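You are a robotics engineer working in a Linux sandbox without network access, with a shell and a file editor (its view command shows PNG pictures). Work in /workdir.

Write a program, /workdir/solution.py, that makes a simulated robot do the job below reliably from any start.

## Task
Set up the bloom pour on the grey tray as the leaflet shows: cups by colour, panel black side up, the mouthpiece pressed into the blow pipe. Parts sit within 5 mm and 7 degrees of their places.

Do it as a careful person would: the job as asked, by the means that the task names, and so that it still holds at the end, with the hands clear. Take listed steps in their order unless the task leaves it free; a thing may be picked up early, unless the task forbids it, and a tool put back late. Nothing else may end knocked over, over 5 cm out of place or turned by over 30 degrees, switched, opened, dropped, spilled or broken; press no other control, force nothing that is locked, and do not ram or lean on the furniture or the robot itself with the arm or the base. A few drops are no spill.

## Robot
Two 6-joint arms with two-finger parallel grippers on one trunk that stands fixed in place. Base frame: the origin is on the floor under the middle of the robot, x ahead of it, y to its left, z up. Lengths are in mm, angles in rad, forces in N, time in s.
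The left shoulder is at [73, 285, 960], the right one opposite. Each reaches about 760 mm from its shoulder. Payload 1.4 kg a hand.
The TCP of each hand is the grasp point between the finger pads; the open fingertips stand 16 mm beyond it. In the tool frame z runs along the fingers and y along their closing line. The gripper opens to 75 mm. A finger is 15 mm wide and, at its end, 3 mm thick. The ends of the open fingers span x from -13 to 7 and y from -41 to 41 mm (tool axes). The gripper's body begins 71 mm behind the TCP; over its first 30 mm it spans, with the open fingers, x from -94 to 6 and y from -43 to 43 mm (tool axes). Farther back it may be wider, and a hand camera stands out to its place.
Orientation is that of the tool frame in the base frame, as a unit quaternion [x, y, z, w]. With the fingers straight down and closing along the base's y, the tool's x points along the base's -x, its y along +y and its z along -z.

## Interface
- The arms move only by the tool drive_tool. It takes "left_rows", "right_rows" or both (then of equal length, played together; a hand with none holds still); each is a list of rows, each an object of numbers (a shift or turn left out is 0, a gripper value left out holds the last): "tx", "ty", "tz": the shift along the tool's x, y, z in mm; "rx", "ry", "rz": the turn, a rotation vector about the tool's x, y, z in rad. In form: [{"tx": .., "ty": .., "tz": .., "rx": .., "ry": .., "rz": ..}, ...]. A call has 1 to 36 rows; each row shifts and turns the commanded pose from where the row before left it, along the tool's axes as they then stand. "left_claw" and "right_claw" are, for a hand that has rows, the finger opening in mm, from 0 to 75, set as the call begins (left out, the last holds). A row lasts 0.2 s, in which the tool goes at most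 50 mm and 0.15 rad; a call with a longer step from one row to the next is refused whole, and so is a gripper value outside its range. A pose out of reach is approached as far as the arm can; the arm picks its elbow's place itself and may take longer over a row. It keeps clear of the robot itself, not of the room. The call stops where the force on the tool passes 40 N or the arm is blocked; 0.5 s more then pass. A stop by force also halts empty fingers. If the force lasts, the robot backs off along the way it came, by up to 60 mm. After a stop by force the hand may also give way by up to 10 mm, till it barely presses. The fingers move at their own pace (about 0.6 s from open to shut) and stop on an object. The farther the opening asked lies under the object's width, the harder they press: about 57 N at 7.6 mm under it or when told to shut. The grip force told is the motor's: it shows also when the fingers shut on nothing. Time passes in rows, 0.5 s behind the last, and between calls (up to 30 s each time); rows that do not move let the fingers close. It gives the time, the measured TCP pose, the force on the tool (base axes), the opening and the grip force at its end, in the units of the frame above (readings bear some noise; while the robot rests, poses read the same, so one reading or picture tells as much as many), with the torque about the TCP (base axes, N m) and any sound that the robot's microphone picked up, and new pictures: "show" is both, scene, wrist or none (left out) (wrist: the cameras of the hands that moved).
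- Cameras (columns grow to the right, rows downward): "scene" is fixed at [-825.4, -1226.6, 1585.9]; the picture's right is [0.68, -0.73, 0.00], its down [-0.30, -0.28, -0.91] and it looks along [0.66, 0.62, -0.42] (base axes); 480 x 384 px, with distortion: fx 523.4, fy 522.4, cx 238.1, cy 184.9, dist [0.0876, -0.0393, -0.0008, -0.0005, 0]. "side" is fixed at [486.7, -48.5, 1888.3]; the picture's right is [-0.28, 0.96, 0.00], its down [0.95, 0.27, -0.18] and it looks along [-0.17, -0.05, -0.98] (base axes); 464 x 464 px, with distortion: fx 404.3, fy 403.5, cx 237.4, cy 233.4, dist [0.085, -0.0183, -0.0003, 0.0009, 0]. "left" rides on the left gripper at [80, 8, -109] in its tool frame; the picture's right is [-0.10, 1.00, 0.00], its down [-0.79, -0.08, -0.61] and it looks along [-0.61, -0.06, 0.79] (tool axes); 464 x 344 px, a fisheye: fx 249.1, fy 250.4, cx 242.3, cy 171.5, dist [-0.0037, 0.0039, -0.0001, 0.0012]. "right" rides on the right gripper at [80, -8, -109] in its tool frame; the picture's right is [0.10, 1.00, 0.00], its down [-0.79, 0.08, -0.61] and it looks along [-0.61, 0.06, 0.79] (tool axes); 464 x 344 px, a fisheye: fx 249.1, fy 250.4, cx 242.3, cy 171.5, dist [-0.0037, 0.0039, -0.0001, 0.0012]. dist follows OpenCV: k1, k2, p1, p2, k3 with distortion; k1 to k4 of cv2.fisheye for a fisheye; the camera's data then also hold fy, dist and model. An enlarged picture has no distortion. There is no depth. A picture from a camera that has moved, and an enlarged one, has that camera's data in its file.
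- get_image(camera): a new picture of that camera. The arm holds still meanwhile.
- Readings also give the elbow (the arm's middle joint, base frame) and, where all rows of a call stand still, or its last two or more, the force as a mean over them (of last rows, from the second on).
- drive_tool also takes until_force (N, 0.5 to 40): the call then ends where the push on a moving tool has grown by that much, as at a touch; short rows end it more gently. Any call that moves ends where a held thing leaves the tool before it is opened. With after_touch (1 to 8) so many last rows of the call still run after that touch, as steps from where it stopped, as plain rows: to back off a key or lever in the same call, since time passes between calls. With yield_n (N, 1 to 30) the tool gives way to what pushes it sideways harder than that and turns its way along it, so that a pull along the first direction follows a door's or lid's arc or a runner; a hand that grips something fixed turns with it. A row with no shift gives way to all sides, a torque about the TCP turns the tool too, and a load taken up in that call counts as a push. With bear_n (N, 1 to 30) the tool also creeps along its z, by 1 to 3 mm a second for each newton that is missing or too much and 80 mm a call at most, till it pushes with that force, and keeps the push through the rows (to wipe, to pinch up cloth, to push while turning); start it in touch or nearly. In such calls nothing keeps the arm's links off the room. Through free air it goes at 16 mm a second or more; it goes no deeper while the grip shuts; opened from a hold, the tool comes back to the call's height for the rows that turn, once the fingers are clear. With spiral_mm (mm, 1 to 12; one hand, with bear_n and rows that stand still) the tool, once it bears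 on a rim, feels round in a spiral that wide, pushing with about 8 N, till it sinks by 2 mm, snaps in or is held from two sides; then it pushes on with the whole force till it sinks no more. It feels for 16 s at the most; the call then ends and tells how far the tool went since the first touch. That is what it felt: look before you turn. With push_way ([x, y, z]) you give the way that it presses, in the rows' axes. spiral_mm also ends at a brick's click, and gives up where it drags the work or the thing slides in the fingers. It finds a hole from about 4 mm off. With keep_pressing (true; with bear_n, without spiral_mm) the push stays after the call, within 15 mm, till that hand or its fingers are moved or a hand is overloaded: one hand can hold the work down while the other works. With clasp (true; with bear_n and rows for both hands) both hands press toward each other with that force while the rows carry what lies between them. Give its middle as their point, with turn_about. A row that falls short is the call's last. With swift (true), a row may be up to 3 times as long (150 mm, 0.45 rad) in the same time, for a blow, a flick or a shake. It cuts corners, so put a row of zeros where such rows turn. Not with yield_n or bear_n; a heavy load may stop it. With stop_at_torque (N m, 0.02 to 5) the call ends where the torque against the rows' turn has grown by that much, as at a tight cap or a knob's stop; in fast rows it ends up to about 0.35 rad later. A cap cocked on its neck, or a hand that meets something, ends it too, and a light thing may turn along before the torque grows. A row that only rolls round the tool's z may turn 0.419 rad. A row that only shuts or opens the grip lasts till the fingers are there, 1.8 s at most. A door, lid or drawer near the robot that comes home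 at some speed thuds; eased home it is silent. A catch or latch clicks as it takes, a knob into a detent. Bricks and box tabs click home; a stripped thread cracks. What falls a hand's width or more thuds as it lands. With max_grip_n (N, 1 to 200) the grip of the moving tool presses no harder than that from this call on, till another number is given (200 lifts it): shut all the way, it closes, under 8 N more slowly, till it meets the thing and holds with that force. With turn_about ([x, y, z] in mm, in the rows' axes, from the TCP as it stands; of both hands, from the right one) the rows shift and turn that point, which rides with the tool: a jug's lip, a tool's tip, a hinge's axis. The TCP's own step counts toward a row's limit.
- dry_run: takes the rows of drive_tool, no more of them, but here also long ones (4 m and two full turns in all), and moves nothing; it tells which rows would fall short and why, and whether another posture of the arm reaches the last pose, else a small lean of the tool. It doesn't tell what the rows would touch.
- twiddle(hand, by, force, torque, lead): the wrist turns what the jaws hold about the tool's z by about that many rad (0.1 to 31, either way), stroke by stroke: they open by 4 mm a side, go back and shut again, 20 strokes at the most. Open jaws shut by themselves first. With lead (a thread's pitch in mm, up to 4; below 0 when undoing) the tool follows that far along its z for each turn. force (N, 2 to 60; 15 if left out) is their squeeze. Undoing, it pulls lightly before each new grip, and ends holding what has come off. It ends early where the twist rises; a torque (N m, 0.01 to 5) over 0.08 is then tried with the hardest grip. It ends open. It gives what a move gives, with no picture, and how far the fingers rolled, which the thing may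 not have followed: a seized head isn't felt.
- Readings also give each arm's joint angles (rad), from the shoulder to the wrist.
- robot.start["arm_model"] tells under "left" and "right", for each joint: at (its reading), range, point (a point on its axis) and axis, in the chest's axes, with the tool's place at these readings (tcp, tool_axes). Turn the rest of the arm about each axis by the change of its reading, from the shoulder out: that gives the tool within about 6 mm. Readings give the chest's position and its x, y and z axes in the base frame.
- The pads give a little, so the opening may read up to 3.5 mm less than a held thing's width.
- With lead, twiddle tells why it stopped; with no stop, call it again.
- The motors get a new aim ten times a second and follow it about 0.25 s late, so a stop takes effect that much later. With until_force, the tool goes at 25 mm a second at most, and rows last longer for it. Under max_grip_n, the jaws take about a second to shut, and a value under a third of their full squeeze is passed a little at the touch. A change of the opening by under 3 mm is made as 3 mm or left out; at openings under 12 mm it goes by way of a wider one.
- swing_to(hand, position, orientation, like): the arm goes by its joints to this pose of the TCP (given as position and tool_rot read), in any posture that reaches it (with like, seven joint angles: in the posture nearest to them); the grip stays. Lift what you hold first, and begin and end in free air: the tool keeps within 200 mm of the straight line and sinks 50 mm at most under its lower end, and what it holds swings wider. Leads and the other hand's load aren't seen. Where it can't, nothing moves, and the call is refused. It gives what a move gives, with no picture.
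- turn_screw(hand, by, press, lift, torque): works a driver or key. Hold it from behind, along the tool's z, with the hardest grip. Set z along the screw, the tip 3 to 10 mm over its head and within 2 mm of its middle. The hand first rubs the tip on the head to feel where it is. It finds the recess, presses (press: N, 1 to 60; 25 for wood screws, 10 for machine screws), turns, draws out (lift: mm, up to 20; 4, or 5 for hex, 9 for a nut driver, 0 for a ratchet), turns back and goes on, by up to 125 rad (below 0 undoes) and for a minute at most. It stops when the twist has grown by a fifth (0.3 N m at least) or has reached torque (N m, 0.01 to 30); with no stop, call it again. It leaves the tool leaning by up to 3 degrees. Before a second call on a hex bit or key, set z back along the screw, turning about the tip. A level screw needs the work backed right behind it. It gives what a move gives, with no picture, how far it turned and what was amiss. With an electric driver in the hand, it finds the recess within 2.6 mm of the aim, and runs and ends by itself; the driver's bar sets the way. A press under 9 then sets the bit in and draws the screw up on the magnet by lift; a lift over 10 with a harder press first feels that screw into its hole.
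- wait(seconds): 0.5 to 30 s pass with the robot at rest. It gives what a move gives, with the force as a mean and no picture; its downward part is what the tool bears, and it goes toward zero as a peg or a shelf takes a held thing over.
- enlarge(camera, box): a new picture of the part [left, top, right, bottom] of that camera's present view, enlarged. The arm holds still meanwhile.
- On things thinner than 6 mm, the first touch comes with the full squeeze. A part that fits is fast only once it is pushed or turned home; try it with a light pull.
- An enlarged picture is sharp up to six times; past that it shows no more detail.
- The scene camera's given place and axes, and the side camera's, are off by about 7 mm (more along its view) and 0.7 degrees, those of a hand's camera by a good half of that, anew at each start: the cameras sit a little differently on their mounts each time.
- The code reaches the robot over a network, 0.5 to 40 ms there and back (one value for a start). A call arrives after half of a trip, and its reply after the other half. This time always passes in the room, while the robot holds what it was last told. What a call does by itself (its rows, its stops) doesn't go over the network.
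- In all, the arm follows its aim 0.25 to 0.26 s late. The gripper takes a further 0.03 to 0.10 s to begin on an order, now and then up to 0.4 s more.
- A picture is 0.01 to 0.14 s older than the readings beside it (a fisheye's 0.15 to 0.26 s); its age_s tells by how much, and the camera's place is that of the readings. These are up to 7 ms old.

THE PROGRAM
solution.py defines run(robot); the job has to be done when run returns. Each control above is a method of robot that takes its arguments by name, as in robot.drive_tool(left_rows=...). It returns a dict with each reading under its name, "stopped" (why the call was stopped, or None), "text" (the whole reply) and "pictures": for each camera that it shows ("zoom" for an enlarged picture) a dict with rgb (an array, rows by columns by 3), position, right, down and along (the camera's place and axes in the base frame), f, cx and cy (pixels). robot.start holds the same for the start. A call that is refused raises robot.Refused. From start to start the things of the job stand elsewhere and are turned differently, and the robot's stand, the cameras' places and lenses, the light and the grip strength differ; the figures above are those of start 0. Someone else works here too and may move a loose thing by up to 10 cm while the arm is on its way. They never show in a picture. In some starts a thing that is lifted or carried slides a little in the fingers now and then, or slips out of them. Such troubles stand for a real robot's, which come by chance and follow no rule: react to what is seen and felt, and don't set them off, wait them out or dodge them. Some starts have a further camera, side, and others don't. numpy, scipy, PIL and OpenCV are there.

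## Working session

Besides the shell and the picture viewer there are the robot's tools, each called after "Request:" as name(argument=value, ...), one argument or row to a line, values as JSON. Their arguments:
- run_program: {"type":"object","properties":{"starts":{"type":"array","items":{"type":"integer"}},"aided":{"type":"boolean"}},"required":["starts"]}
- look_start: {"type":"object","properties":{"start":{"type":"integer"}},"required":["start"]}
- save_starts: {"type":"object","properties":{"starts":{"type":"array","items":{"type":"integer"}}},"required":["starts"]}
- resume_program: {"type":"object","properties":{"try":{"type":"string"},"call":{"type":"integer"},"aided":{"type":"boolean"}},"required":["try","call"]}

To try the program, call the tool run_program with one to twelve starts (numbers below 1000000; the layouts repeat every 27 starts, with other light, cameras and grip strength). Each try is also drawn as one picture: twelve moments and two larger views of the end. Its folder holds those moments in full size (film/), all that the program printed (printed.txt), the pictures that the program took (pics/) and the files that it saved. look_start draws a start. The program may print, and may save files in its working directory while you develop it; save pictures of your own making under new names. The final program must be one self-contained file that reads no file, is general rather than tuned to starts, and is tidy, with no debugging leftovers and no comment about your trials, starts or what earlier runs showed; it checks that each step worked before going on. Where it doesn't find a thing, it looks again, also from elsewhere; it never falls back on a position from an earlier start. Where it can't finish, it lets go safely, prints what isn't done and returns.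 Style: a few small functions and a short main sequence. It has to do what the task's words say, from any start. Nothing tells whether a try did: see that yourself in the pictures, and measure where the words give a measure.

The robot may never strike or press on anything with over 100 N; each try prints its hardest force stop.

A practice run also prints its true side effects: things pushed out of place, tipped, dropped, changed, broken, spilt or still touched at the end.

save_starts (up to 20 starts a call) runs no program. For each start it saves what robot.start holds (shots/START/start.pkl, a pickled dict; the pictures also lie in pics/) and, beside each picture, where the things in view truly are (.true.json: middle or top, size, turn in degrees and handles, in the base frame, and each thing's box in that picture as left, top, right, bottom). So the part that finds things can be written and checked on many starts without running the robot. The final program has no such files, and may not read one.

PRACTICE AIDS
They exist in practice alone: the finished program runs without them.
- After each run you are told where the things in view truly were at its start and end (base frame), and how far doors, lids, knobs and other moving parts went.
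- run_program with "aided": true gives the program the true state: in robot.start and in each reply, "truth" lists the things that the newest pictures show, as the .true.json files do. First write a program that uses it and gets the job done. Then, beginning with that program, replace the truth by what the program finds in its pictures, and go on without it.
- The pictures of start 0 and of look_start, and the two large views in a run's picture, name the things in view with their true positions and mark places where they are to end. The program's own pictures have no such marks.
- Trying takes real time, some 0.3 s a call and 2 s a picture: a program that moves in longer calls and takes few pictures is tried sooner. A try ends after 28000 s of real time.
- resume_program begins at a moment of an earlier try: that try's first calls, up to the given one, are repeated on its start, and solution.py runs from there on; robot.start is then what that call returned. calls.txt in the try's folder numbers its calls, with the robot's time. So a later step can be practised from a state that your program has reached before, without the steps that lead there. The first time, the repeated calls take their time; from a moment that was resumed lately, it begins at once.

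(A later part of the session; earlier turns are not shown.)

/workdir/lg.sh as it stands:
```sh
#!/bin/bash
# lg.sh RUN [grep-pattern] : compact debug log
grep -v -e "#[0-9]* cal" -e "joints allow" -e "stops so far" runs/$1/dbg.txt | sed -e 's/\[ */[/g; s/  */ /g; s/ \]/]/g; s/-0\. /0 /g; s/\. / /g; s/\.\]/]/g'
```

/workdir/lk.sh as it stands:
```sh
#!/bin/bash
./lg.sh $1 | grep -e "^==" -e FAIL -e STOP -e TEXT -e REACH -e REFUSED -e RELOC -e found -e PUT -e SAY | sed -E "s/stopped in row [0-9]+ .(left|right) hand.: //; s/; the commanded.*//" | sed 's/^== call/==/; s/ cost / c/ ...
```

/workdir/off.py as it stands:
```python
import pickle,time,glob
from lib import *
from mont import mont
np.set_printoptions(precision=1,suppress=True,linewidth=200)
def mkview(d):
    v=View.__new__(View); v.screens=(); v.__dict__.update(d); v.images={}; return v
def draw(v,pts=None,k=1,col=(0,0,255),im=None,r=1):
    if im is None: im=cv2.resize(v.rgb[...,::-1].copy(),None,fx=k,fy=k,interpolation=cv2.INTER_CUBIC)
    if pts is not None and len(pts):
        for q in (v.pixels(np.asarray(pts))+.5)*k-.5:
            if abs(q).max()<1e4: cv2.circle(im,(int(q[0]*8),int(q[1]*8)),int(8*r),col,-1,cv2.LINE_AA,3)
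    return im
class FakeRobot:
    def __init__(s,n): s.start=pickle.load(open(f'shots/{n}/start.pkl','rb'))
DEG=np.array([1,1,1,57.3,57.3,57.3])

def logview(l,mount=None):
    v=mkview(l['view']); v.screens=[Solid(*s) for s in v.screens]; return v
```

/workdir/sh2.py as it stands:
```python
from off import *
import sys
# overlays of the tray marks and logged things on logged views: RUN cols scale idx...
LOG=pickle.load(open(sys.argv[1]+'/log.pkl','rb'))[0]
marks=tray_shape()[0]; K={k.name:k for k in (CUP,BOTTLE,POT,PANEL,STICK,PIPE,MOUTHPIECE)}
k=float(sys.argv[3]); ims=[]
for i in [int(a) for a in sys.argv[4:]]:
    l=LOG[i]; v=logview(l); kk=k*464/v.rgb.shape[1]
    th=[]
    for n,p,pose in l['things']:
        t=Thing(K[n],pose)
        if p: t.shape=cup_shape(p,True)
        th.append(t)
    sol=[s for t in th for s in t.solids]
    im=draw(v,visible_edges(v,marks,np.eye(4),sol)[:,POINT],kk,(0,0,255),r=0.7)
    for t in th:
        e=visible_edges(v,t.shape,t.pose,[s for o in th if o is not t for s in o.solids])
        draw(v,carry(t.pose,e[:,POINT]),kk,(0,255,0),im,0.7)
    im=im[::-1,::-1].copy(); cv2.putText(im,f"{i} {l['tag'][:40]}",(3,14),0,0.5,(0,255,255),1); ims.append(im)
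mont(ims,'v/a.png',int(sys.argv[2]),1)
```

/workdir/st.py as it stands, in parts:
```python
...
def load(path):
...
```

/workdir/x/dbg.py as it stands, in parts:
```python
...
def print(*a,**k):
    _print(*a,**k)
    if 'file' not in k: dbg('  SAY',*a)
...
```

```bash
cd /workdir && for r in runs/045_* runs/046_*; do echo $r; cut -c1-520 $r/printed.txt | head -3; done; grep -l "crack" runs/*/dbg.txt runs/*/printed.txt -i | tr '\n' ' '; ls runs/045_start2
```

```text
runs/045_start2
A 62:64.0/0.7S>0.5 q0; 63:64.0/0.4S>0.7; 64:64.0/0.6>0.1; 62:64.2/0.2>0.9 q3; 61:64.2/1.3>1.2; 64:64.0/0.7>1.2; 65:64.0/0.4>0.3 q1; 66:64.0/1.0>0.6; 63:64.0/0.4S>0.2; 66:64.0/1.0>0.8 q1; 64:64.0/1.0>0.2; 66:64.0/0.1>0.0; 65:64.0/0.1>0.1 q1 LOST; 66:64.0/0.1>0.0; 64:64.0/0.0>0.1; 64:64.0/0.0>0.0 q4 LOST; 65:64.0/0.0>0.1; 65:64.0/0.2>1.1; 66:64.0/0.2>0.0 q3 LOST; 65:64.0/0.2>0.6; 66:64.0/0.5>1.1; 64:64.0/0.7>0.8 q2 dent 0
gone
runs/045_start3
A 66:64.0/0.0>0.2 q2 LOST; 62:64.1/0.5S>0.3; 64:64.1/0.7>0.6; 65:64.1/1.0S>0.3 q2; 64:64.1/0.3S>1.1; 65:64.1/0.3S>0.4; 64:64.1/0.5S>0.5 q2; 64:64.1/0.0S>0.3; 63:64.1/0.2>0.6; 65:64.1/1.1>0.2 q1; 63:64.1/0.8>0.5; 65:64.0/0.1>0.0; 65:64.0/0.0>0.0 q0 LOST; 66:64.0/0.1>0.0; 66:64.0/0.0>0.1; 67:64.0/0.0>0.0 q0 LOST; 63:64.1/0.1>0.3; 63:64.1/0.1>0.1; 64:64.1/0.8>0.5 q1 LOST; 64:64.1/0.4>1.0; 68:64.0/0.1>0.1; 65:64.1/1.1>0.9 q1 dent 0
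B 62:63.2/1.5>2.0 q4; 61:63.4/1.5>1.9; 61:63.6/2.0>2.1; 65:62.7/0.4S>0.7 q3; 64:62.9/0.5S>1.4; 64:62.9/0.3S>0.3; 63:63.0/0.2S>0.9 q1; 68:63.0/0.2>0.0; 65:62.1/0.6>0.2; 67:63.0/0.0>0.1 q2 LOST; 63:63.1/0.8>0.5s; 67:63.0/0.1>0.0; 65:63.1/0.2S>0.9 q2; 64:63.2/0.3>0.0; 62:63.4/0.9>2.0; 65:63.1/0.5>1.0 q1 LOSTs; 66:63.1/0.6>0.5s; 66:63.1/1.4>0.2s; 66:63.1/1.2>0.9 q9 LOSTs; 61:63.5/1.7>1.5; 66:62.7/1.0S>1.1; 64:62.9/1.3S>0.7 q3 dent 0
runs/045_start7
A 61:64.3/0.8S>0.6 q1; 65:64.3/0.9>0.9; 63:64.3/0.5S>0.3; 64:64.3/0.3>0.5 q1; 60:64.3/1.8>1.4; 65:64.3/1.0>1.0; 63:64.3/1.2S>0.6 q1; 66:64.3/0.3>0.5; 63:64.3/1.1S>0.6; 63:64.3/1.6>1.2 q3; 64:64.3/1.0>0.1; 65:63.9/0.2>0.2; 65:63.9/0.0>0.0 q0 LOST; 67:63.9/0.0>0.1; 65:63.9/0.1>0.1; 67:63.9/0.1>0.1 q2 LOST; 64:63.9/0.0>0.0; 63:64.3/0.7>0.1; 65:64.3/0.4>1.0 q0; 64:64.3/1.2>1.2; 67:63.9/0.0>0.1; 62:64.3/1.3>1.0 q2 dent 0
B 66:63.2/0.8>0.5 q0 LOSTs; 66:63.2/1.9>0.7; 69:63.2/0.2S>0.1; 64:63.2/1.3>1.4 q3; 64:63.2/1.0S>1.2; 60:63.2/1.2>1.4; 67:62.9/0.2>0.0 q4 LOST; 68:62.9/0.2>0.1; 65:63.2/0.1>0.1; 64:63.2/1.3S>1.3 q2; 63:63.2/1.1>0.4; 66:62.9/0.4>0.5; 66:63.2/0.8>1.1 q1; 67:63.2/0.3>1.3; 64:63.2/0.8>1.2; 66:63.2/0.5S>0.8 q3; 68:63.2/0.7>0.7s; 68:63.2/0.8S>1.0; 65:63.2/0.8>1.4 q3; 61:62.6/2.9S>2.8; 61:63.2/1.8>2.2s; 66:63.2/0.7S>0.7 q1 dent 0
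runs/045_start9
A 63:64.4/0.8>0.8 q3; 66:64.0/1.2>0.3; 61:64.4/1.2>1.3; 62:64.0/0.7>0.8 q2; 62:64.4/1.0>1.1; 66:64.0/0.0>0.1; 64:64.0/0.5>0.6 q1; 61:64.0/0.4>0.4; 63:64.0/0.5>0.4; 64:64.0/0.2>0.0 q0 LOST; 63:64.0/0.1>0.8; 65:64.0/0.1>0.6; 62:64.4/0.8>0.8 q3; 65:64.0/0.9>0.2; 66:64.0/0.6>0.3; 63:64.4/0.8>1.2 q3; 65:64.0/1.1>0.6s; 66:64.0/0.7>0.7; 65:64.0/0.5>0.2 q2 LOSTs; 62:64.4/1.4>1.8; 65:64.0/0.3>0.3; 65:64.0/0.1>0.0 q2 LOST dent 10
gone
runs/046_start0
A 58:64.3/1.4>1.2 q4; 59:64.3/1.1>1.8; 58:64.3/1.4>1.5; 59:64.3/1.4>1.5 q4; 57:64.4/2.4>1.9; 60:64.3/1.5>0.7; 58:64.3/1.3>2.0 q4; 60:64.1/0.9S>0.8; 57:64.3/0.9>1.0; 59:64.1/0.6>0.8 q2; 59:64.1/0.6>0.6; 60:64.0/0.0>0.1; 60:64.1/0.4>0.3 q1; 60:64.1/0.8>0.3; 59:64.1/0.8S>0.3; 60:64.1/0.5S>0.4 q2; 60:64.3/1.2>0.9; 58:64.3/1.3>1.3 dent 6
B 59:62.3/1.9>1.7 q4; 59:62.3/2.3>2.1; 60:62.3/1.3>1.6; 60:62.4/1.9>1.9 q4; 61:62.3/2.3>2.2; 60:62.4/2.0>2.1; 62:62.3/2.5>1.6 q3; 60:62.4/2.6>2.3; 59:62.4/3.1>2.4; 56:61.6/0.1S>0.0 q10 LOSTCRACK dent 10
runs/046_start3
A 58:64.3/1.5>2.1 q3; 60:64.2/1.6>1.5; 58:64.3/2.6>2.3; 60:64.2/1.6>1.1 q4; 59:64.3/1.7>2.6; 58:64.3/1.2>1.8; 58:64.3/1.6>1.8 q4; 60:64.2/1.4>1.1; 57:64.3/1.6>1.7; 60:64.2/1.1>1.4 q3; 60:64.1/0.0S>0.7; 58:64.1/0.5>0.9s; 62:64.1/0.8>0.2 q0; 61:64.1/0.2>0.4; 61:64.1/0.1>0.0; 62:64.1/0.8S>0.6 q2; 60:64.2/0.8>1.5; 58:64.2/1.4>1.3 dent 0
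B 57:62.4/2.4>2.6 q5; 58:62.4/2.5>2.5; 60:62.3/1.7>1.9; 55:62.6/3.2>2.4 q8; 59:61.9/2.3S>2.1; 58:62.3/2.7>1.5; 59:62.4/2.1>2.3 q6; 57:62.6/3.9>3.7; 57:62.1/3.3S>3.5; 53:62.6/3.6>3.5 q9; 56:62.0/2.4S>2.5; 56:62.4/2.1>2.3; 55:62.4/2.9>2.7 q9; 57:62.3/2.0>1.7; 50:62.6/3.4>3.5; 54:62.1/3.0S>3.0 q9; 52:62.5/3.3>3.2; 52:61.6/4.0S>3.3 dent 3
runs/046_start7
A 58:64.3/2.2>1.7 q4; 60:64.3/1.1>1.4; 57:64.3/2.7>2.3; 60:64.3/2.3>1.8 q4; 58:64.3/2.3>2.9; 58:64.3/2.4>1.7; 59:64.3/1.8>1.7 q4; 62:64.3/1.5>1.3; 59:64.3/1.2>1.4; 58:64.3/1.5>1.3 q4; 60:64.3/0.9S>0.4; 59:64.3/0.4>0.3s; 59:64.3/0.9>0.6 q1; 61:64.3/0.4S>0.5; 61:64.3/1.1>1.2s; 63:64.3/0.6>0.6 q1; 57:64.3/1.6>1.8; 57:64.3/1.9>1.6 dent -1
B 57:62.6/2.9>3.1 q5s; 57:62.6/2.6>2.6; 60:62.2/1.6>2.0; 59:62.6/2.8>2.6 q6; 58:62.6/2.5>2.7; 56:61.5/2.8S>2.8; 56:61.9/2.2S>2.9 q8; 55:62.6/3.1>3.1; 53:62.2/3.7S>2.8; 52:62.6/2.8>3.4 q10; 52:62.2/3.5S>3.3CRACK dent 5
runs/046_start8
A 59:64.3/1.5>1.9 q3; 58:64.5/2.1>2.2; 59:64.3/1.8>2.1; 59:64.3/2.5>1.8 q4; 60:64.3/2.0>1.7; 60:64.3/1.5>2.0; 60:64.3/2.0>1.8 q4 LOST; 62:64.3/1.3>0.3; 58:64.3/2.3>2.4; 60:64.3/0.9>1.5 q2 LOST; 58:64.3/1.5>1.4; 61:64.0/0.1>0.0; 59:64.3/1.1>0.7 q2 LOST; 61:64.0/0.3>0.7s; 59:64.3/1.0>1.5; 61:64.3/1.5>1.0 q2 LOST; 60:64.3/1.4>0.8; 59:64.3/1.6>1.6 dent 0
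NoWay('the left arm cannot reach')
runs/022_start7/dbg.txt runs/025_start7/dbg.txt runs/027_start2/dbg.txt runs/027_start3/dbg.txt runs/027_start6/dbg.txt runs/029_start2/dbg.txt runs/029_start6/dbg.txt runs/031_start6/dbg.txt runs/033_start9/dbg.txt runs/034_start3/dbg.txt runs/034_start5/dbg.txt runs/034_start9/dbg.txt runs/039_start9/dbg.txt runs/044_start2/dbg.txt runs/046_start0/dbg.txt runs/046_start7/dbg.txt runs/047_start0/dbg.txt runs/047_start13/dbg.txt runs/034_start3/printed.txt runs/034_start5/printed.txt runs/034_start9/printed.txt runs/046_start0/printed.txt runs/046_start7/printed.txt calls.txt
dbg.txt
film
film.png
pics
printed.txt
solution.py
```

```bash
cd /workdir && for r in 022_start7 025_start7 027_start2 027_start3 027_start6 029_start2 029_start6 031_start6 033_start9 039_start9 044_start2; do echo "-- $r $(grep -h '^POT = ' runs/$r/solution.py | cut -c40-130)"; ./lg.sh $r | grep -i -B2 -A1 -m1 crack | cut -c1-110 | tr '\n' ';'; echo; done; for r in runs/03[0-8]_*; do echo "$r: $(head -c 420 $r/printed.txt | tr '\n' '|')"; done | cut -c1-440 | tail -22
```

```text
-- 022_start7 s_from_above([61], 40), 66, 75, 75, 20, 35, 45, 8)
 creep 4mm n1 [0.6 0.6 0.3] w0.7 f3; grip 0 -> 57.5 11N z 62.1; SOUND 117 heard: crack; grip 75 -> 74.8 0N z 62.1;
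-- 025_start7 s_from_above([53], 40), 65, 75, 75, 4, 35, 45, 8)
 #11 refit pot 290/0.46 [-0.3 -1.1 -0.3 -0.2 -0.2 -0.3] -> [101.7 350.7 0.6] yaw -0 lean 0.0; creep 46mm n7 [0.5 -0.1 -0.7] w1.2 f2; SOUND 346 heard: crack; grip 0 -> 57.1 4N z 52.3;
-- 027_start2 s_from_above([53], 40), 65, 75, 75, 4, 35, 45, 8)
 #12 refit pot 284/0.45 [-0.4 -2.5 -3.7 -0.6 -0.1 0.9] -> [103.4 245.5 2.6] yaw 1 lean 0.0; creep 52mm n8 [-1.2 -0.6 -0.6] w1.4 f3; SOUND 79 heard: crack; grip 0 -> 59.5 3N z 52.4;
-- 027_start3 s_from_above([53], 40), 65, 75, 75, 4, 35, 45, 8)
 #14 refit pot 334/0.53 [-0.3 -0.8 -1 -0.3 -0.1 0.2] -> [100.4 244.3 -0.8] yaw -2 lean 0.3; creep 47mm n10 [0 0 0.4] w1.7 f9; SOUND 129 heard: crack; grip 0 -> 56.1 4N z 53.4;
-- 027_start6 s_from_above([53], 40), 65, 75, 75, 4, 35, 45, 8)
 #10 refit pot 81/0.13 [1.8 0.6 0.4 0 0 -0] -> [99.9 240.5 0.5] yaw -4 lean 0.0; creep 47mm n14 [-0.3 0.3 0.5] w5.0 f11; SOUND 40 heard: crack; grip 0 -> 59.8 3N z 53.8;
-- 029_start2 s_from_above([53], 40), 71, 75, 75, 6, 35, 45, 8, shut=64.5)
 creep 46mm n7 [-1.1 -0.7 -1.1] w1.7 f3; STOP 226 stopped in row 2 (left hand): the held thing left the tool; the commanded pose is now the measured o; SOUND 226 heard: crack; AIM_HERE 227;
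-- 029_start6 s_from_above([53], 40), 71, 75, 75, 6, 35, 45, 8, shut=64.5)
 creep 46mm n14 [1.3 0.4 2.3] w7.1 f7; STOP 41 stopped in row 1 (left hand): the held thing left the tool; the commanded pose is now the measured on; SOUND 41 heard: crack; AIM_HERE 42;
-- 031_start6 s_from_above([53], 40), 71, 75, 75, 6, 35, 45, 8, shut=64.5)
 #22 refit pot 227/0.84 [2.9 -6 0.4 0.2 -0.1 8] -> [82.9 374.4 1.3] yaw 8 lean 0.2; creep 7mm n8 [0.9 0.3 1.1] w4.7 f10; SOUND 233 heard: crack; creep 20mm n15 [0.3 -0.1 1.2] w8.3 f10;
-- 033_start9 s_from_above([53], 40), 65.5, 75, 75, 2.1, 35, 35, 8, None, wedged_postures)
 grip 66 -> 66.0 0.1N z 66.6; creep 6mm n2 [1.2 -0.1 3.3] w0.8 f4; SOUND 408 heard: crack; creep 7mm n2 [-0.2 0 -1.2] w0.5 f3;
-- 039_start9 s_from_above([53], 40), 65.5, 75, 75, 1.9, 35, 35, 8, None, wedged_postures)
 grip 70 -> 70.0 0.0N z 68.4; grip 66 -> 66.0 0.2N z 68.4; TEXT 417 heard: crack; took 65.3 0.3N z 46;
-- 044_start2 s_from_above([53], -10, 40), 65.5, 75, 75, 1.9, 35, 35, 8, None, wedged_postures)
 grip 70 -> 69.7 0.2N z 69.2; grip 66 -> 65.7 0.0N z 69.2; TEXT 548 heard: crack; took 65.2 0.4N z 45;
runs/030_start2: 1.5 0 (1.0, 0.75) 64.8/6.0 64.0/2.1 64.0/3.3 64.0/2.9 64.0/2.7 | 64.0 2.7 stops 0 -21 0|1.5 0 (0.98, 0.79) 66.1/1.3 66.1/1.3 66.1/0.8 66.1/1.2 66.1/1.7 | 66.1 0.9 stops 0 -20 0|1.5 0 (0.98, 0.78) 66.5/2.2 66.3/1.0 66.3/1.2 66.3/1.0 66.3/1.7 | 66.3 1.2 stops 0 -18 0|1.5 0 (0.99, 0.76) 66.1/1.0 62.1/4.7 61.9/2.9 61.9/3.4 61.9/3.4 | 61.9 3.2 stops 0 -20 0|(0.96, 0.78)|200 67.5 (0.99, 0.03) 67.8/0.0 67.8/0.1 67.8/0.0 67.
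runs/030_start6: NoWay('the left arm cannot reach')|
runs/031_start3: 200 68 (1.0, 0.78) 68.0/0.0 68.0/0.0 68.0/0.0 68.0/0.0 68.2/1.5 z53 f4.6 | 68.1 0.7 stops 0 -24 0|200 68 (1.0, 0.74) 68.0/0.0 68.0/0.1 68.0/0.1 68.0/0.2 68.1/0.6 z53 f4.0 | 68.0 0.1 stops 0 -47 0|200 68 (1.0, 0.74) 68.0/0.0 68.0/0.1 68.0/0.0 68.0/0.1 68.1/0.8 z53 f3.6 | 68.0 0.1 stops 0 -45 0|(1.0, 0.75)|200 66.5 (1.0, 0.74) 67.0/0.1 67.0/0.0 67.0/0.1 66.4/0.7 66.5/2.2 z53 f5.7 | 66.5 1.8 stops 0 -22 0|200 66.5 (1.0,
runs/031_start6: 200 68 (1.0, 0.75) 68.0/0.0 68.0/0.0 68.0/0.0 68.0/0.1 68.0/1.2 z52 f3.0 | 68.0 0.0 stops 0 -48 0|200 68 (1.0, 0.72) 68.0/0.1 68.0/0.1 68.0/0.1 68.0/0.1 68.0/0.9 z49 f2.2 | 68.0 0.2 stops 0 -45 0|200 68 (1.0, 0.72) 68.0/0.1 68.0/0.1 68.0/0.0 68.0/0.1 68.0/0.5 z49 f1.8 | 68.0 0.3 stops 0 -23 0|(1.0, 0.78)|200 66.5 (1.01, 0.09) 67.0/0.0 67.0/0.0 64.7/8.1 67.0/0.8 67.0/0.0 z49 f1.5 | 67.0 0.1 stops 0 -46 0|200 66.5 (0.8
runs/032_start3: left hand would fall short: row 24, 25, 26, 27, 28, 29, 30, 31, 32, 33, 34, 35, 36 (row 24: the arm would meet the robot's body; short by 5.0 mm and 0.052 rad; no clear posture reaches the last pose from here) left hand would fall short: row 35, 36 (row 35: the arm would meet the robot's body; short by 6.0 mm and 0.035 rad; no clear posture reaches the last pose from here; it does with the tool turned by [-0.07, 0.24
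runs/033_start9: Traceback (most recent call last):|  File "solution.py", line 1613, in put|    relocate(bench, thing)|    ~~~~~~~~^^^^^^^^^^^^^^|  File "solution.py", line 1751, in relocate|    def relocate(b,t): dbg(f'  RELOCATE {t}'); _relocate(b,t); dbg(f'  found {t}',t.pose[:3,3])|                                               ~~~~~~~~~^^^^^|  File "solution.py", line 1379, in relocate|    raise Lost(f"the {thing} was not found 
runs/034_start3: A d0 66/1.1>66/1.4, d0 59/14.6>55/3.8CRACK|B d0 54/4.3>54/3.5CRACK|
runs/034_start5: A d0 66/1.2>66/0.7, d0 66/0.7>66/0.4, d0 65/0.8>65/0.5, d0 66/0.4>66/0.4, d0 62/3.4>62/3.6, d1 65/1.5>65/1.1, d1 65/0.8>65/1.2, d1 65/1.0>65/0.3, d1 56/16.9>48/4.5CRACK|B d0 56/3.8>56/3.8, d2 58/3.2>58/3.4, d1 60/1.1>60/0.8, d2 60/1.4>60/1.1, d1 60/1.6>60/1.8, d2 60/1.6>60/1.4, d1 56/3.7>56/3.1, d4 55/3.9>55/4.1CRACK|
runs/034_start9: A d0 66/1.8>66/1.6, d0 66/2.4>66/2.7, d0 69/0.9>69/0.3, d0 68/0.6>68/0.6, d0 68/0.6>68/0.0, d2 65/2.5>65/2.8, d2 65/2.7>65/2.1, d2 56/7.6>51/3.3CRACK|B d0 60/1.6>60/2.1, d0 60/0.8>60/1.2, d0 59/0.5>59/1.8, d0 52/1.7>0/0.0sCRACK|
runs/035_start3: 10 d0 4,-2,2 0.9/1.7/2.2; d0 7,0,-3 1.6/1.7/2.2; d0 7,-1,-3 0.8/2.1/2.3; d0 8,-1,-5 1.5/1.9/2.7; d0 18,-3,-9 0.0/0.0/0.1 LOST; d0 41,-4,-8 0.1/0.1/0.1 LOST; d0 29,-6,-9 0.1/0.1/0.1 LOST; d0 57,-12,-7 0.0/0.0/0.0 LOST; d0 67,-18,-7 0.1/0.1/0.0 LOST; d1 87,-34,-6 0.0/0.1/0.0 LOST; d1 123,-62,-8 0.0/0.0/0.0 LOST; d-1 163,-107,25 0.1/0.1/0.1 LOSTs|NoWay('the left arm finds no free way')|
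runs/035_start9: 10 d0 2,1,4 1.0/1.5/2.3; d0 1,0,2 1.2/2.0/1.8; d0 -3,1,0 1.7/1.7/1.9; d0 -7,-0,0 1.5/1.8/1.8; d0 -7,0,2 1.2/2.8; d0 -16,2,-7 1.0/1.4/1.2; d0 -19,1,-8 0.0/0.1/0.3 LOST; d0 -19,3,-6 0.7; d0 -24,1,-10 0.0 LOST; d-1 -23,3,-11 0.7 LOST; d0 -27,2,-7 0.0 LOST; d0 -30,4,-14 0.2 LOST|0 d0 -18,2,-8 0.0 LOST; d0 -26,5,-8 0.1 LOST; d0 -23,1,-7  LOST; d0 -38,-2,-13  LOST; d0 -20,3,-7 0.0/0.2 LOST; d0 -27,3,-10  LOST; d0 -28,3,-9 
runs/036_start3: tz 0.2 [0.1 0.7 1.  0.3 0.  0.  0. ]|tz 0.6 [ 0.1 -2.5 -1.2  0.3  0.  -0.1  0. ]|tz 1.2 [-0.2  0.8  1.5  0.1  0.   0.   0.1]|tx 0.6 [-0.3  0.9 -2.5  0.5  0.  -0.1 -0.1]|ry 0.0004 [-0.4 -1.1  2.6  0.3  0.   0.   0.5]|ry 0.002 [-0.1 -0.1 -0.5  0.2 -0.1  0.   0. ]|calls [-1.6  1.3  0.1  0.2  0.   0.   0. ]|claw [ 1.2 -1.2 -0.5  0.5  0.   0.1  0. ]|
runs/037_start3: TypeError("<lambda>() got an unexpected keyword argument 'rows'")|
runs/037_start9: TypeError("<lambda>() got an unexpected keyword argument 'rows'")|
runs/038_start3: 20 d0 2,0,-3 1.7; d0 2,-0,-3 1.3; d0 1,-1,-2 2.0; d0 0,-0,-1 1.3; d0 2,0,-1 0.7; d0 0,-0,-2 1.5; d0 1,0,-2 1.3; d0 1,-1,-2 1.1; d0 -0,0,-2 1.3; d0 1,-0,-3 1.5; d0 0,-0,-2 1.1; d0 1,-1,-1 1.3|0 d0 -1,-0,4 1.0; d0 0,1,-3 2.7; d0 -1,0,1 1.8; d0 -0,0,-1 2.4; d0 0,-0,-0 1.7; d0 1,0,0 1.7; d0 1,-0,1 0.8; d0 0,-0,2 2.4; d0 -0,0,-0 2.0; d0 0,0,2 2.0; d0 0,0,2 2.0; d0 0,-0,2 1.6|
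runs/038_start9: 20 d0 1,-0,5 2.3; d0 1,-1,-5 1.2; d0 1,-0,5 1.1; d0 2,0,2 2.4; d0 -0,0,4 1.4; d0 2,0,1 1.6; d0 2,-0,-0 1.8; d0 1,-1,-2 1.4; d0 2,0,-2 1.5; d-1 1,-0,-3 1.3; d0 2,-0,-2 1.4; d0 2,-0,-4 1.8|0 d0 0,0,2 1.6; d0 -1,-1,4 1.3; d0 1,0,1 1.8; d0 -2,-0,-1 1.6; d0 1,0,1 1.0; d0 0,0,3 1.5; d0 0,-0,1 1.9; d0 0,-0,2 2.1; d0 -0,0,3 1.8; d0 -0,-0,1 1.8; d0 -0,1,-0 1.3; d0 -1,-1,-0 2.0|
```

```bash
cd /workdir && python - <<'E'
import pickle,numpy as np
for r,a,b in (('047_start0',486,495),('047_start13',654,665),('047_start4',444,456),('047_start4',503,510),('044_start2',540,551),('039_start9',408,419)):
    M=pickle.load(open(f'runs/{r}/moves.pkl','rb')); print(r,' | '.join(f"{m['call']} {m['t']%100:.1f}s {m['gap']}/{m['squeeze']}{'S' if m['stopped'] else ''}" for m in M if a<=m.get('call',0)<=b))
E
ls runs/047_start0/pics | tail -32 | head -6; python sh2.py runs/047_start0 3 1.1 90 91 92
```

```text
047_start0 486 72.0s 75.0/0.0 | 488 73.2s 75.0/0.0 | 489 73.9s 75.0/0.1 | 490 76.0s 65.9/0.2 | 491 77.2s 65.0/0.2 | 492 78.3s 75.0/0.0 | 493 79.0s 75.0/0.1 | 494 80.3s 63.0/0.0 | 495 81.0s 63.0/0.1
047_start13 654 38.8s 74.9/0.2 | 655 39.7s 74.9/0.1 | 656 40.5s 74.9/0.1 | 657 41.8s 65.1/0.8S | 658 42.5s 65.1/0.7 | 659 43.2s 65.1/0.7 | 660 44.6s 74.9/0.1 | 661 45.3s 74.9/0.1 | 662 46.2s 64.0/0.1S | 663 46.9s 64.0/0.0 | 664 47.7s 64.0/0.0 | 665 49.0s 74.9/0.0
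047_start4 445 26.1s 75.0/0.0 | 446 26.9s 75.0/0.1 | 447 27.9s 65.1/1.1S | 448 28.6s 65.1/1.0 | 449 29.3s 65.1/0.9 | 450 30.6s 75.0/0.1 | 451 31.4s 75.0/0.0 | 452 32.5s 64.3/2.2S | 453 33.3s 64.3/1.4 | 454 34.2s 64.3/1.6 | 455 35.1s 64.3/1.6 | 456 36.0s 64.3/1.6
047_start4 504 85.9s 75.0/0.1 | 505 86.6s 75.0/0.0 | 506 87.6s 63.6/2.7S | 507 88.3s 63.6/2.6 | 508 89.2s 63.6/2.5 | 509 90.2s 63.6/2.1 | 510 91.1s 63.6/2.6
044_start2 540 34.5s 65.7/0.0 | 541 36.5s 65.7/0.1 | 542 38.4s 65.7/0.1 | 543 40.4s 65.7/0.0 | 544 42.3s 65.9/0.7 | 545 44.2s 65.9/0.7 | 546 46.2s 65.9/0.9 | 547 48.1s 65.9/0.9 | 548 50.1s 65.0/0.0 | 549 52.0s 65.0/0.1 | 550 53.9s 65.2/0.2 | 551 54.7s 65.2/0.4
518_left.json
518_left.png
519_zoom.json
519_zoom.png
528_zoom.json
528_zoom.pngTraceback (most recent call last):
  File "<stdin>", line 3, in <module>
  File "<stdin>", line 3, in <genexpr>
KeyError: 'squeeze'
```

View /workdir/v/a.png

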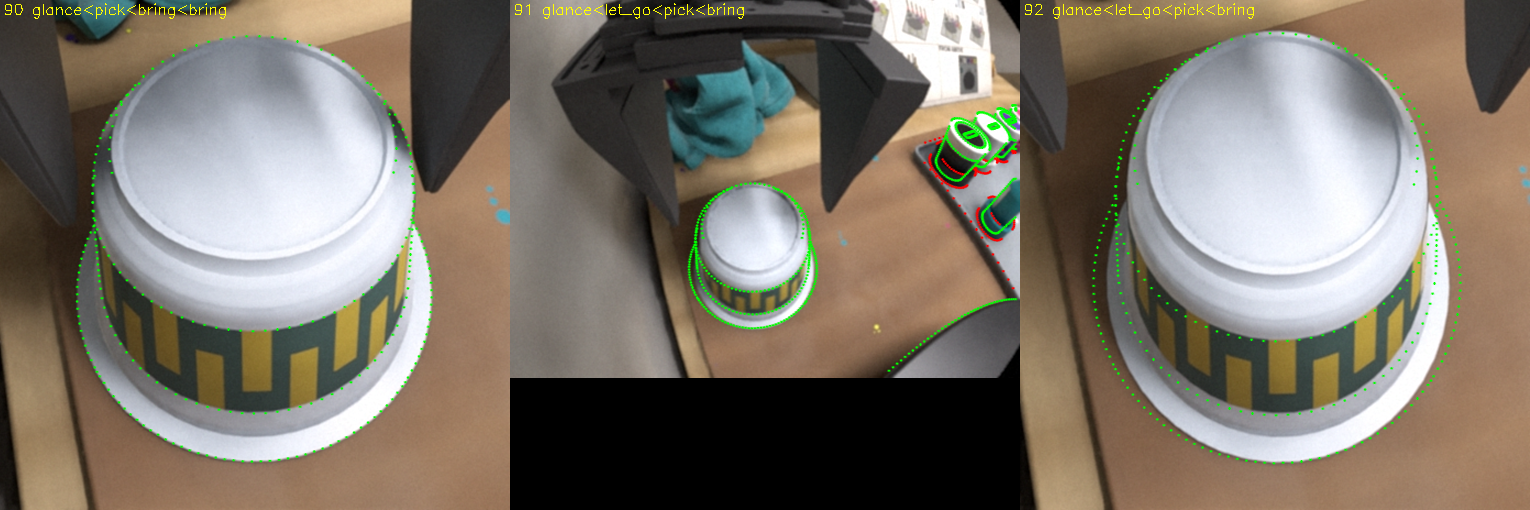

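```bash
cd /workdir && ./lk.sh 047_start7 330 | tail -8; ./lg.sh 047_start7 | awk '/^==/{n++} n==14' | head -60 | cut -c1-140 | awk '/creep/{printf "%s;", $0; next} {print}' | cut -c1-420
```

```text
== 619 t1435 right panel [-75.2 305.1] -> [-50 0 65] c20 y-27 p75 h 3; P [5.4 1];
== 693 t1591 left panel [-46.1 3.5] -> [-50 0 65] c17 y18 p78 h 3; creep 3mm n7 FAIL [2.7 0.4 -1] w3.4 f3; P [3.2 0.4];
== 764 t1742 right stick [139 -274.3] -> [111.5 126 7.9] c18 y-1 p60 h 100; P [0.9 0.4];
== 833 t1878 right stick [139.1 -315] -> [111.8 64.1 7.8] c16 y1 p60 h 100; P [0.4 0.2];
== 914 t2047 right stick [139.3 -355.8] -> [111.3 -0.3 7.7] c14 y-0 p40 h 100; P [0.4 0.1];
== 988 t2205 right stick [139.2 -233.2] -> [111.7 -62.7 7.9] c16 y-0 p40 h 119; RELOCATE stick; found stick [32.6 -466.6 0]; P [411.1 52.5];
== 1066 t2386 right stick [139.4 -192.5] -> [111.5 -63.4 7] c11 y-0 p40 h 100; creep 41mm n12 FAIL [2.7 3 27.3] w4.6 f9; creep 11mm n14 FAIL [-0.7 -0.3 -1.5] w4.1 f10; creep 43mm n10 FAIL [2.5 0.9 27.4] w3.1 f8; SAY the stick does not go into its place; TEXT 1222 heard: thud; TEXT 1225 heard: thud; creep 26mm n8 FAIL [9.3 4.3 22

== call 833 t1878 right stick [139.1 -315] -> [111.8 64.1 7.8] cost 16 yaw 1 pitch 60 h 100
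 grip 22 -> 22.1 0.0N z 290.8
 #134 refit stick 110/0.70 [0.1 0 -0.1 0.1 0.1 0] -> [140.2 -314.6 -0.6] yaw 0 lean 0.2 ERR[-1.3 0.2 -0.6]
 creep 8mm n2 [-0.5 -0.9 -0.7] w1.3 f5; creep 65mm n10 [0 -0.2 0.5] w4.7 f5; #135 refit stick 76/0.96 [0.4 -0.1 -0.2 -0.2 1 0.1] -> [140.8 -315.2 -0.4] yaw 0 lean 1.0 ERR[0.3 -0.1 -0.4]
 creep 2mm n2 [0.4 0.1 0.6] w2.0 f5; grip 0 -> 1.0 58.1N z 99.8
 took 1.0 58.1N z 100
 creep 45mm n7 [0 0.2 0.4] w1.0 f4; #137 refit white cup 87/1.00 [0 0 0 0 0 0] -> [111.8 63.5 4.5] yaw 1 lean 0.0 ERR[0.2 -0.6 -0.5]
 #137 hold 126/0.86 [0.2 0.2 0 -0.1 0.4 -0.1] ERR[0.5 -0.1 -0.7]
 creep 11mm n9 [-0.4 0.7 2] w4.1 f4; #139 refit white cup 105/0.91 [0 0.1 0 0 0 -0] -> [112 64.5 4.5] yaw 1 lean 0.0 ERR[0.3 0.4 -0.5]
 #139 hold 127/0.87 [0.1 0 0 -0.1 0.2 -0.1] ERR[0.2 0 -0]
 creep 5mm n9 [-0.4 0.1 -2.3] w4.8 f8; creep 6mm n7 [0.6 -0.7 -0.3] w3.2 f3; creep 42mm n9 [-0.5 1.2 2] w3.8 f3; grip 16 -> 16.0 0.0N z 109.0
 creep 0mm n1 [0 0 0] w0.0 f1; creep 35mm n6 [-0.1 0.8 -0.2] w1.7 f9; #141 refit stick 106/0.79 [-0.1 0.1 0.1 -0.2 -0.1 0] -> [111.8 64.4 7.6] yaw 91 lean 0.2 ERR[0.9 3.2 -1.4]
 PUT stick misfit [0.4 0.2]
```

```bash
cd /workdir && ./lg.sh 047_start7 | awk '/^== call 988/{on=1} /^== call 1066/{on=0} on' | cut -c1-140 | awk '/creep/{printf "%s;", $0; next} {print}' | cut -c1-420 | tail -9; python sh2.py runs/047_start7 4 1 154 155 156 157
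```

```text
 #155 hold 125/0.74 [-0.2 0.1 0 -0.5 -0.4 -0.1] ERR[0.9 -1.5 -1.7]
 creep 14mm n3 [-0.3 -0.6 0.3] w2.6 f10; #157 refit pink cup 218/0.89 [0 0.1 0.1 0 0 0] -> [111.5 -63.4 4] yaw -177 lean 0.1 ERR[0.9 -0.4 -1]
 #157 hold 133/0.80 [-0.1 0 0 -0.1 -0.1 -0.2] ERR[-0.5 -2 -1.5]
 creep 3mm n1 [0.3 0.7 -0.3] w0.7 f11; creep 8mm n6 [-0.3 0.6 0.3] w2.1 f10; creep 42mm n11 [-1.1 -0.8 1.3] w2.7 f4; grip 16 -> 16.0 0.1N z 124.5
 creep 0mm n1 [0 0 0] w0.0 f1; creep 35mm n9 [-0.5 2.2 -1.5] w4.9 f3; #159 refit stick 60/0.45 [0 -0.8 -0.1 -0.1 -0.2 0.6] -> [111.5 -63.4 7] yaw 93 lean 0.1 ERR[2 -3.4 -2]
 RELOCATE stick
 #163 refit stick 65/0.43 [0.8 -1.6 -0.1 0.3 -0.1 -0.1] -> [32.6 -466.6 0] yaw 145 lean 0.0 ERR[-109.1 -274.7 0]
 found stick [32.6 -466.6 0]
 PUT stick misfit [411.1 52.5]
```

View /workdir/v/a.png

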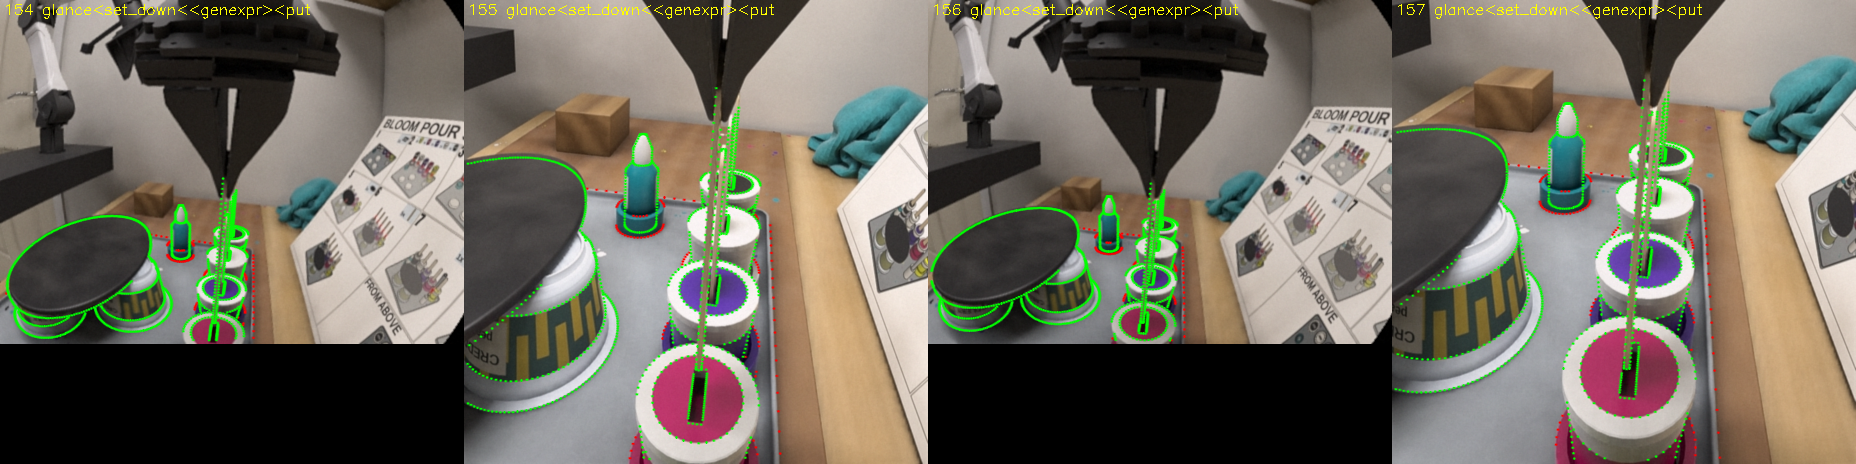

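```bash
cd /workdir && python sh2.py runs/047_start7 3 1.3 158 159 141; cp v/a.png v/b.png; ./lk.sh 047_start4 330 | tail -9; ./lg.sh 047_start4 | tail -22 | cut -c1-140 | awk '/creep/{printf "%s;", $0; next} {print}' | cut -c1-300
```

```text
== 486 t1152 left pot [100.3 365] -> [-82 54 5] c10 y77 p30 h 56; STOP 506 the held thing left the tool; P [0.6 0.1];
== 538 t1255 right panel [-74.9 305.3] -> [-50 0 65] c20 y166 p78 h 3; STOP 576 the arm was blocked; creep 35mm n13 FAIL [-1.4 -2.8 -26.9] w3.2 f6; SAY the panel was not lifted;
== 607 t1390 right panel [-75.6 305.3] -> [-50 0 65] c24 y-24 p79 h 3; STOP 649 the arm was blocked; P [2.5 0.2];
== 692 t1574 left stick [139.3 -192.1] -> [112.7 125.3 8] c30 y-0 p40 h 88; creep 45mm n18 FAIL [-2 1.6 -7.1] w5.7 f4; RELOCATE stick; found stick [192.2 214.1 0]; P [118.9 85.3];
== 772 t1766 left stick [192.2 214.1] -> [113.1 126.3 8.2] c22 y5 p30 h 119; RELOCATE stick; found stick [27.5 160.7 0.3]; SAY things have been moved near the stick;
== 782 t1807 left stick [27.5 160.7] -> [112.2 -125.6 7.8] c14 y2 p56 h 100; RELOCATE stick; found stick [-201.8 63.4 0]; SAY things have been moved near the stick;
== 796 t1879 left stick [139.2 -232.6] -> [112.2 -125.6 7.8] c19 y-0 p60 h 110; creep 7mm n13 FAIL [4.8 -2.3 5.8] w4.4 f11; P [0.9 0.1];
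== 903 t2100 left stick [-201.8 63.4] -> [112.7 -62.9 7.5] c20 y-117 p30 h 88; RELOCATE stick; SAY Giving up: the stick was not found again; SAY Not done: stick, pipe, mouthpiece; SAY real 2399 cpu 250;

 creep 7mm n13 FAIL [4.8 -2.3 5.8] w4.4 f11; creep 17mm n4 [0.1 1.3 -4] w2.7 f9; #140 refit yellow cup 27/0.90 [0 0 0 0 0 0] -> [114.6 -126.6 5.2] yaw -0 lean 0.2 ERR[1.9 -0.8 0.2]
 #140 hold 102/0.72 [0 0 0 -0.1 0 -0] ERR[1.4 -0.5 1]
 creep 7mm n5 [-0.3 -0.5 0.7] w2.6 f3; #142 refit yellow cup 40/0.95 [0 0 0 0 0 0.1] -> [113.9 -125.6 5.1] yaw -0 lean 0.2 ERR[1.3 0.2 0.1]
 #142 hold 112/0.79 [0 0 0 0 0 -0] ERR[0.8 0 -0.9]
 creep 5mm n2 [0.4 0.6 0.4] w2.1 f11; creep 8mm n5 [1 -1.1 2.5] w2.4 f12; creep 45mm n10 [-0.3 -0.4 1.1] w3.7 f4; grip 16 -> 16.0 0.1N z 119.2
 creep 0mm n1 [0.4 -0.1 0.1] w0.0 f5; creep 35mm n9 [1.2 -0.6 0.9] w6.0 f4; #144 refit stick 105/0.78 [-0.1 -0.8 0.3 0.1 -0.1 0] -> [113.1 -125.6 8.4] yaw -90 lean 0.1 ERR[0.4 2.2 -0.6]
 PUT stick misfit [0.9 0.1]
== call 903 t2100 left stick [-201.8 63.4] -> [112.7 -62.9 7.5] cost 20 yaw -117 pitch 30 h 88
 grip 22 -> 22.1 0.1N z 294.2
 #146 refit stick 84/0.38 [1.3 8.2 -0.2 0.2 0.8 -0.1] -> [-201.8 63.4 0] yaw 63 lean 0.0 ERR[-312.5 -59.7 -9]
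 RELOCATE stick
 SAY Giving up: the stick was not found again
 SAY Not done: stick, pipe, mouthpiece
 SAY real 2399 cpu 250
```

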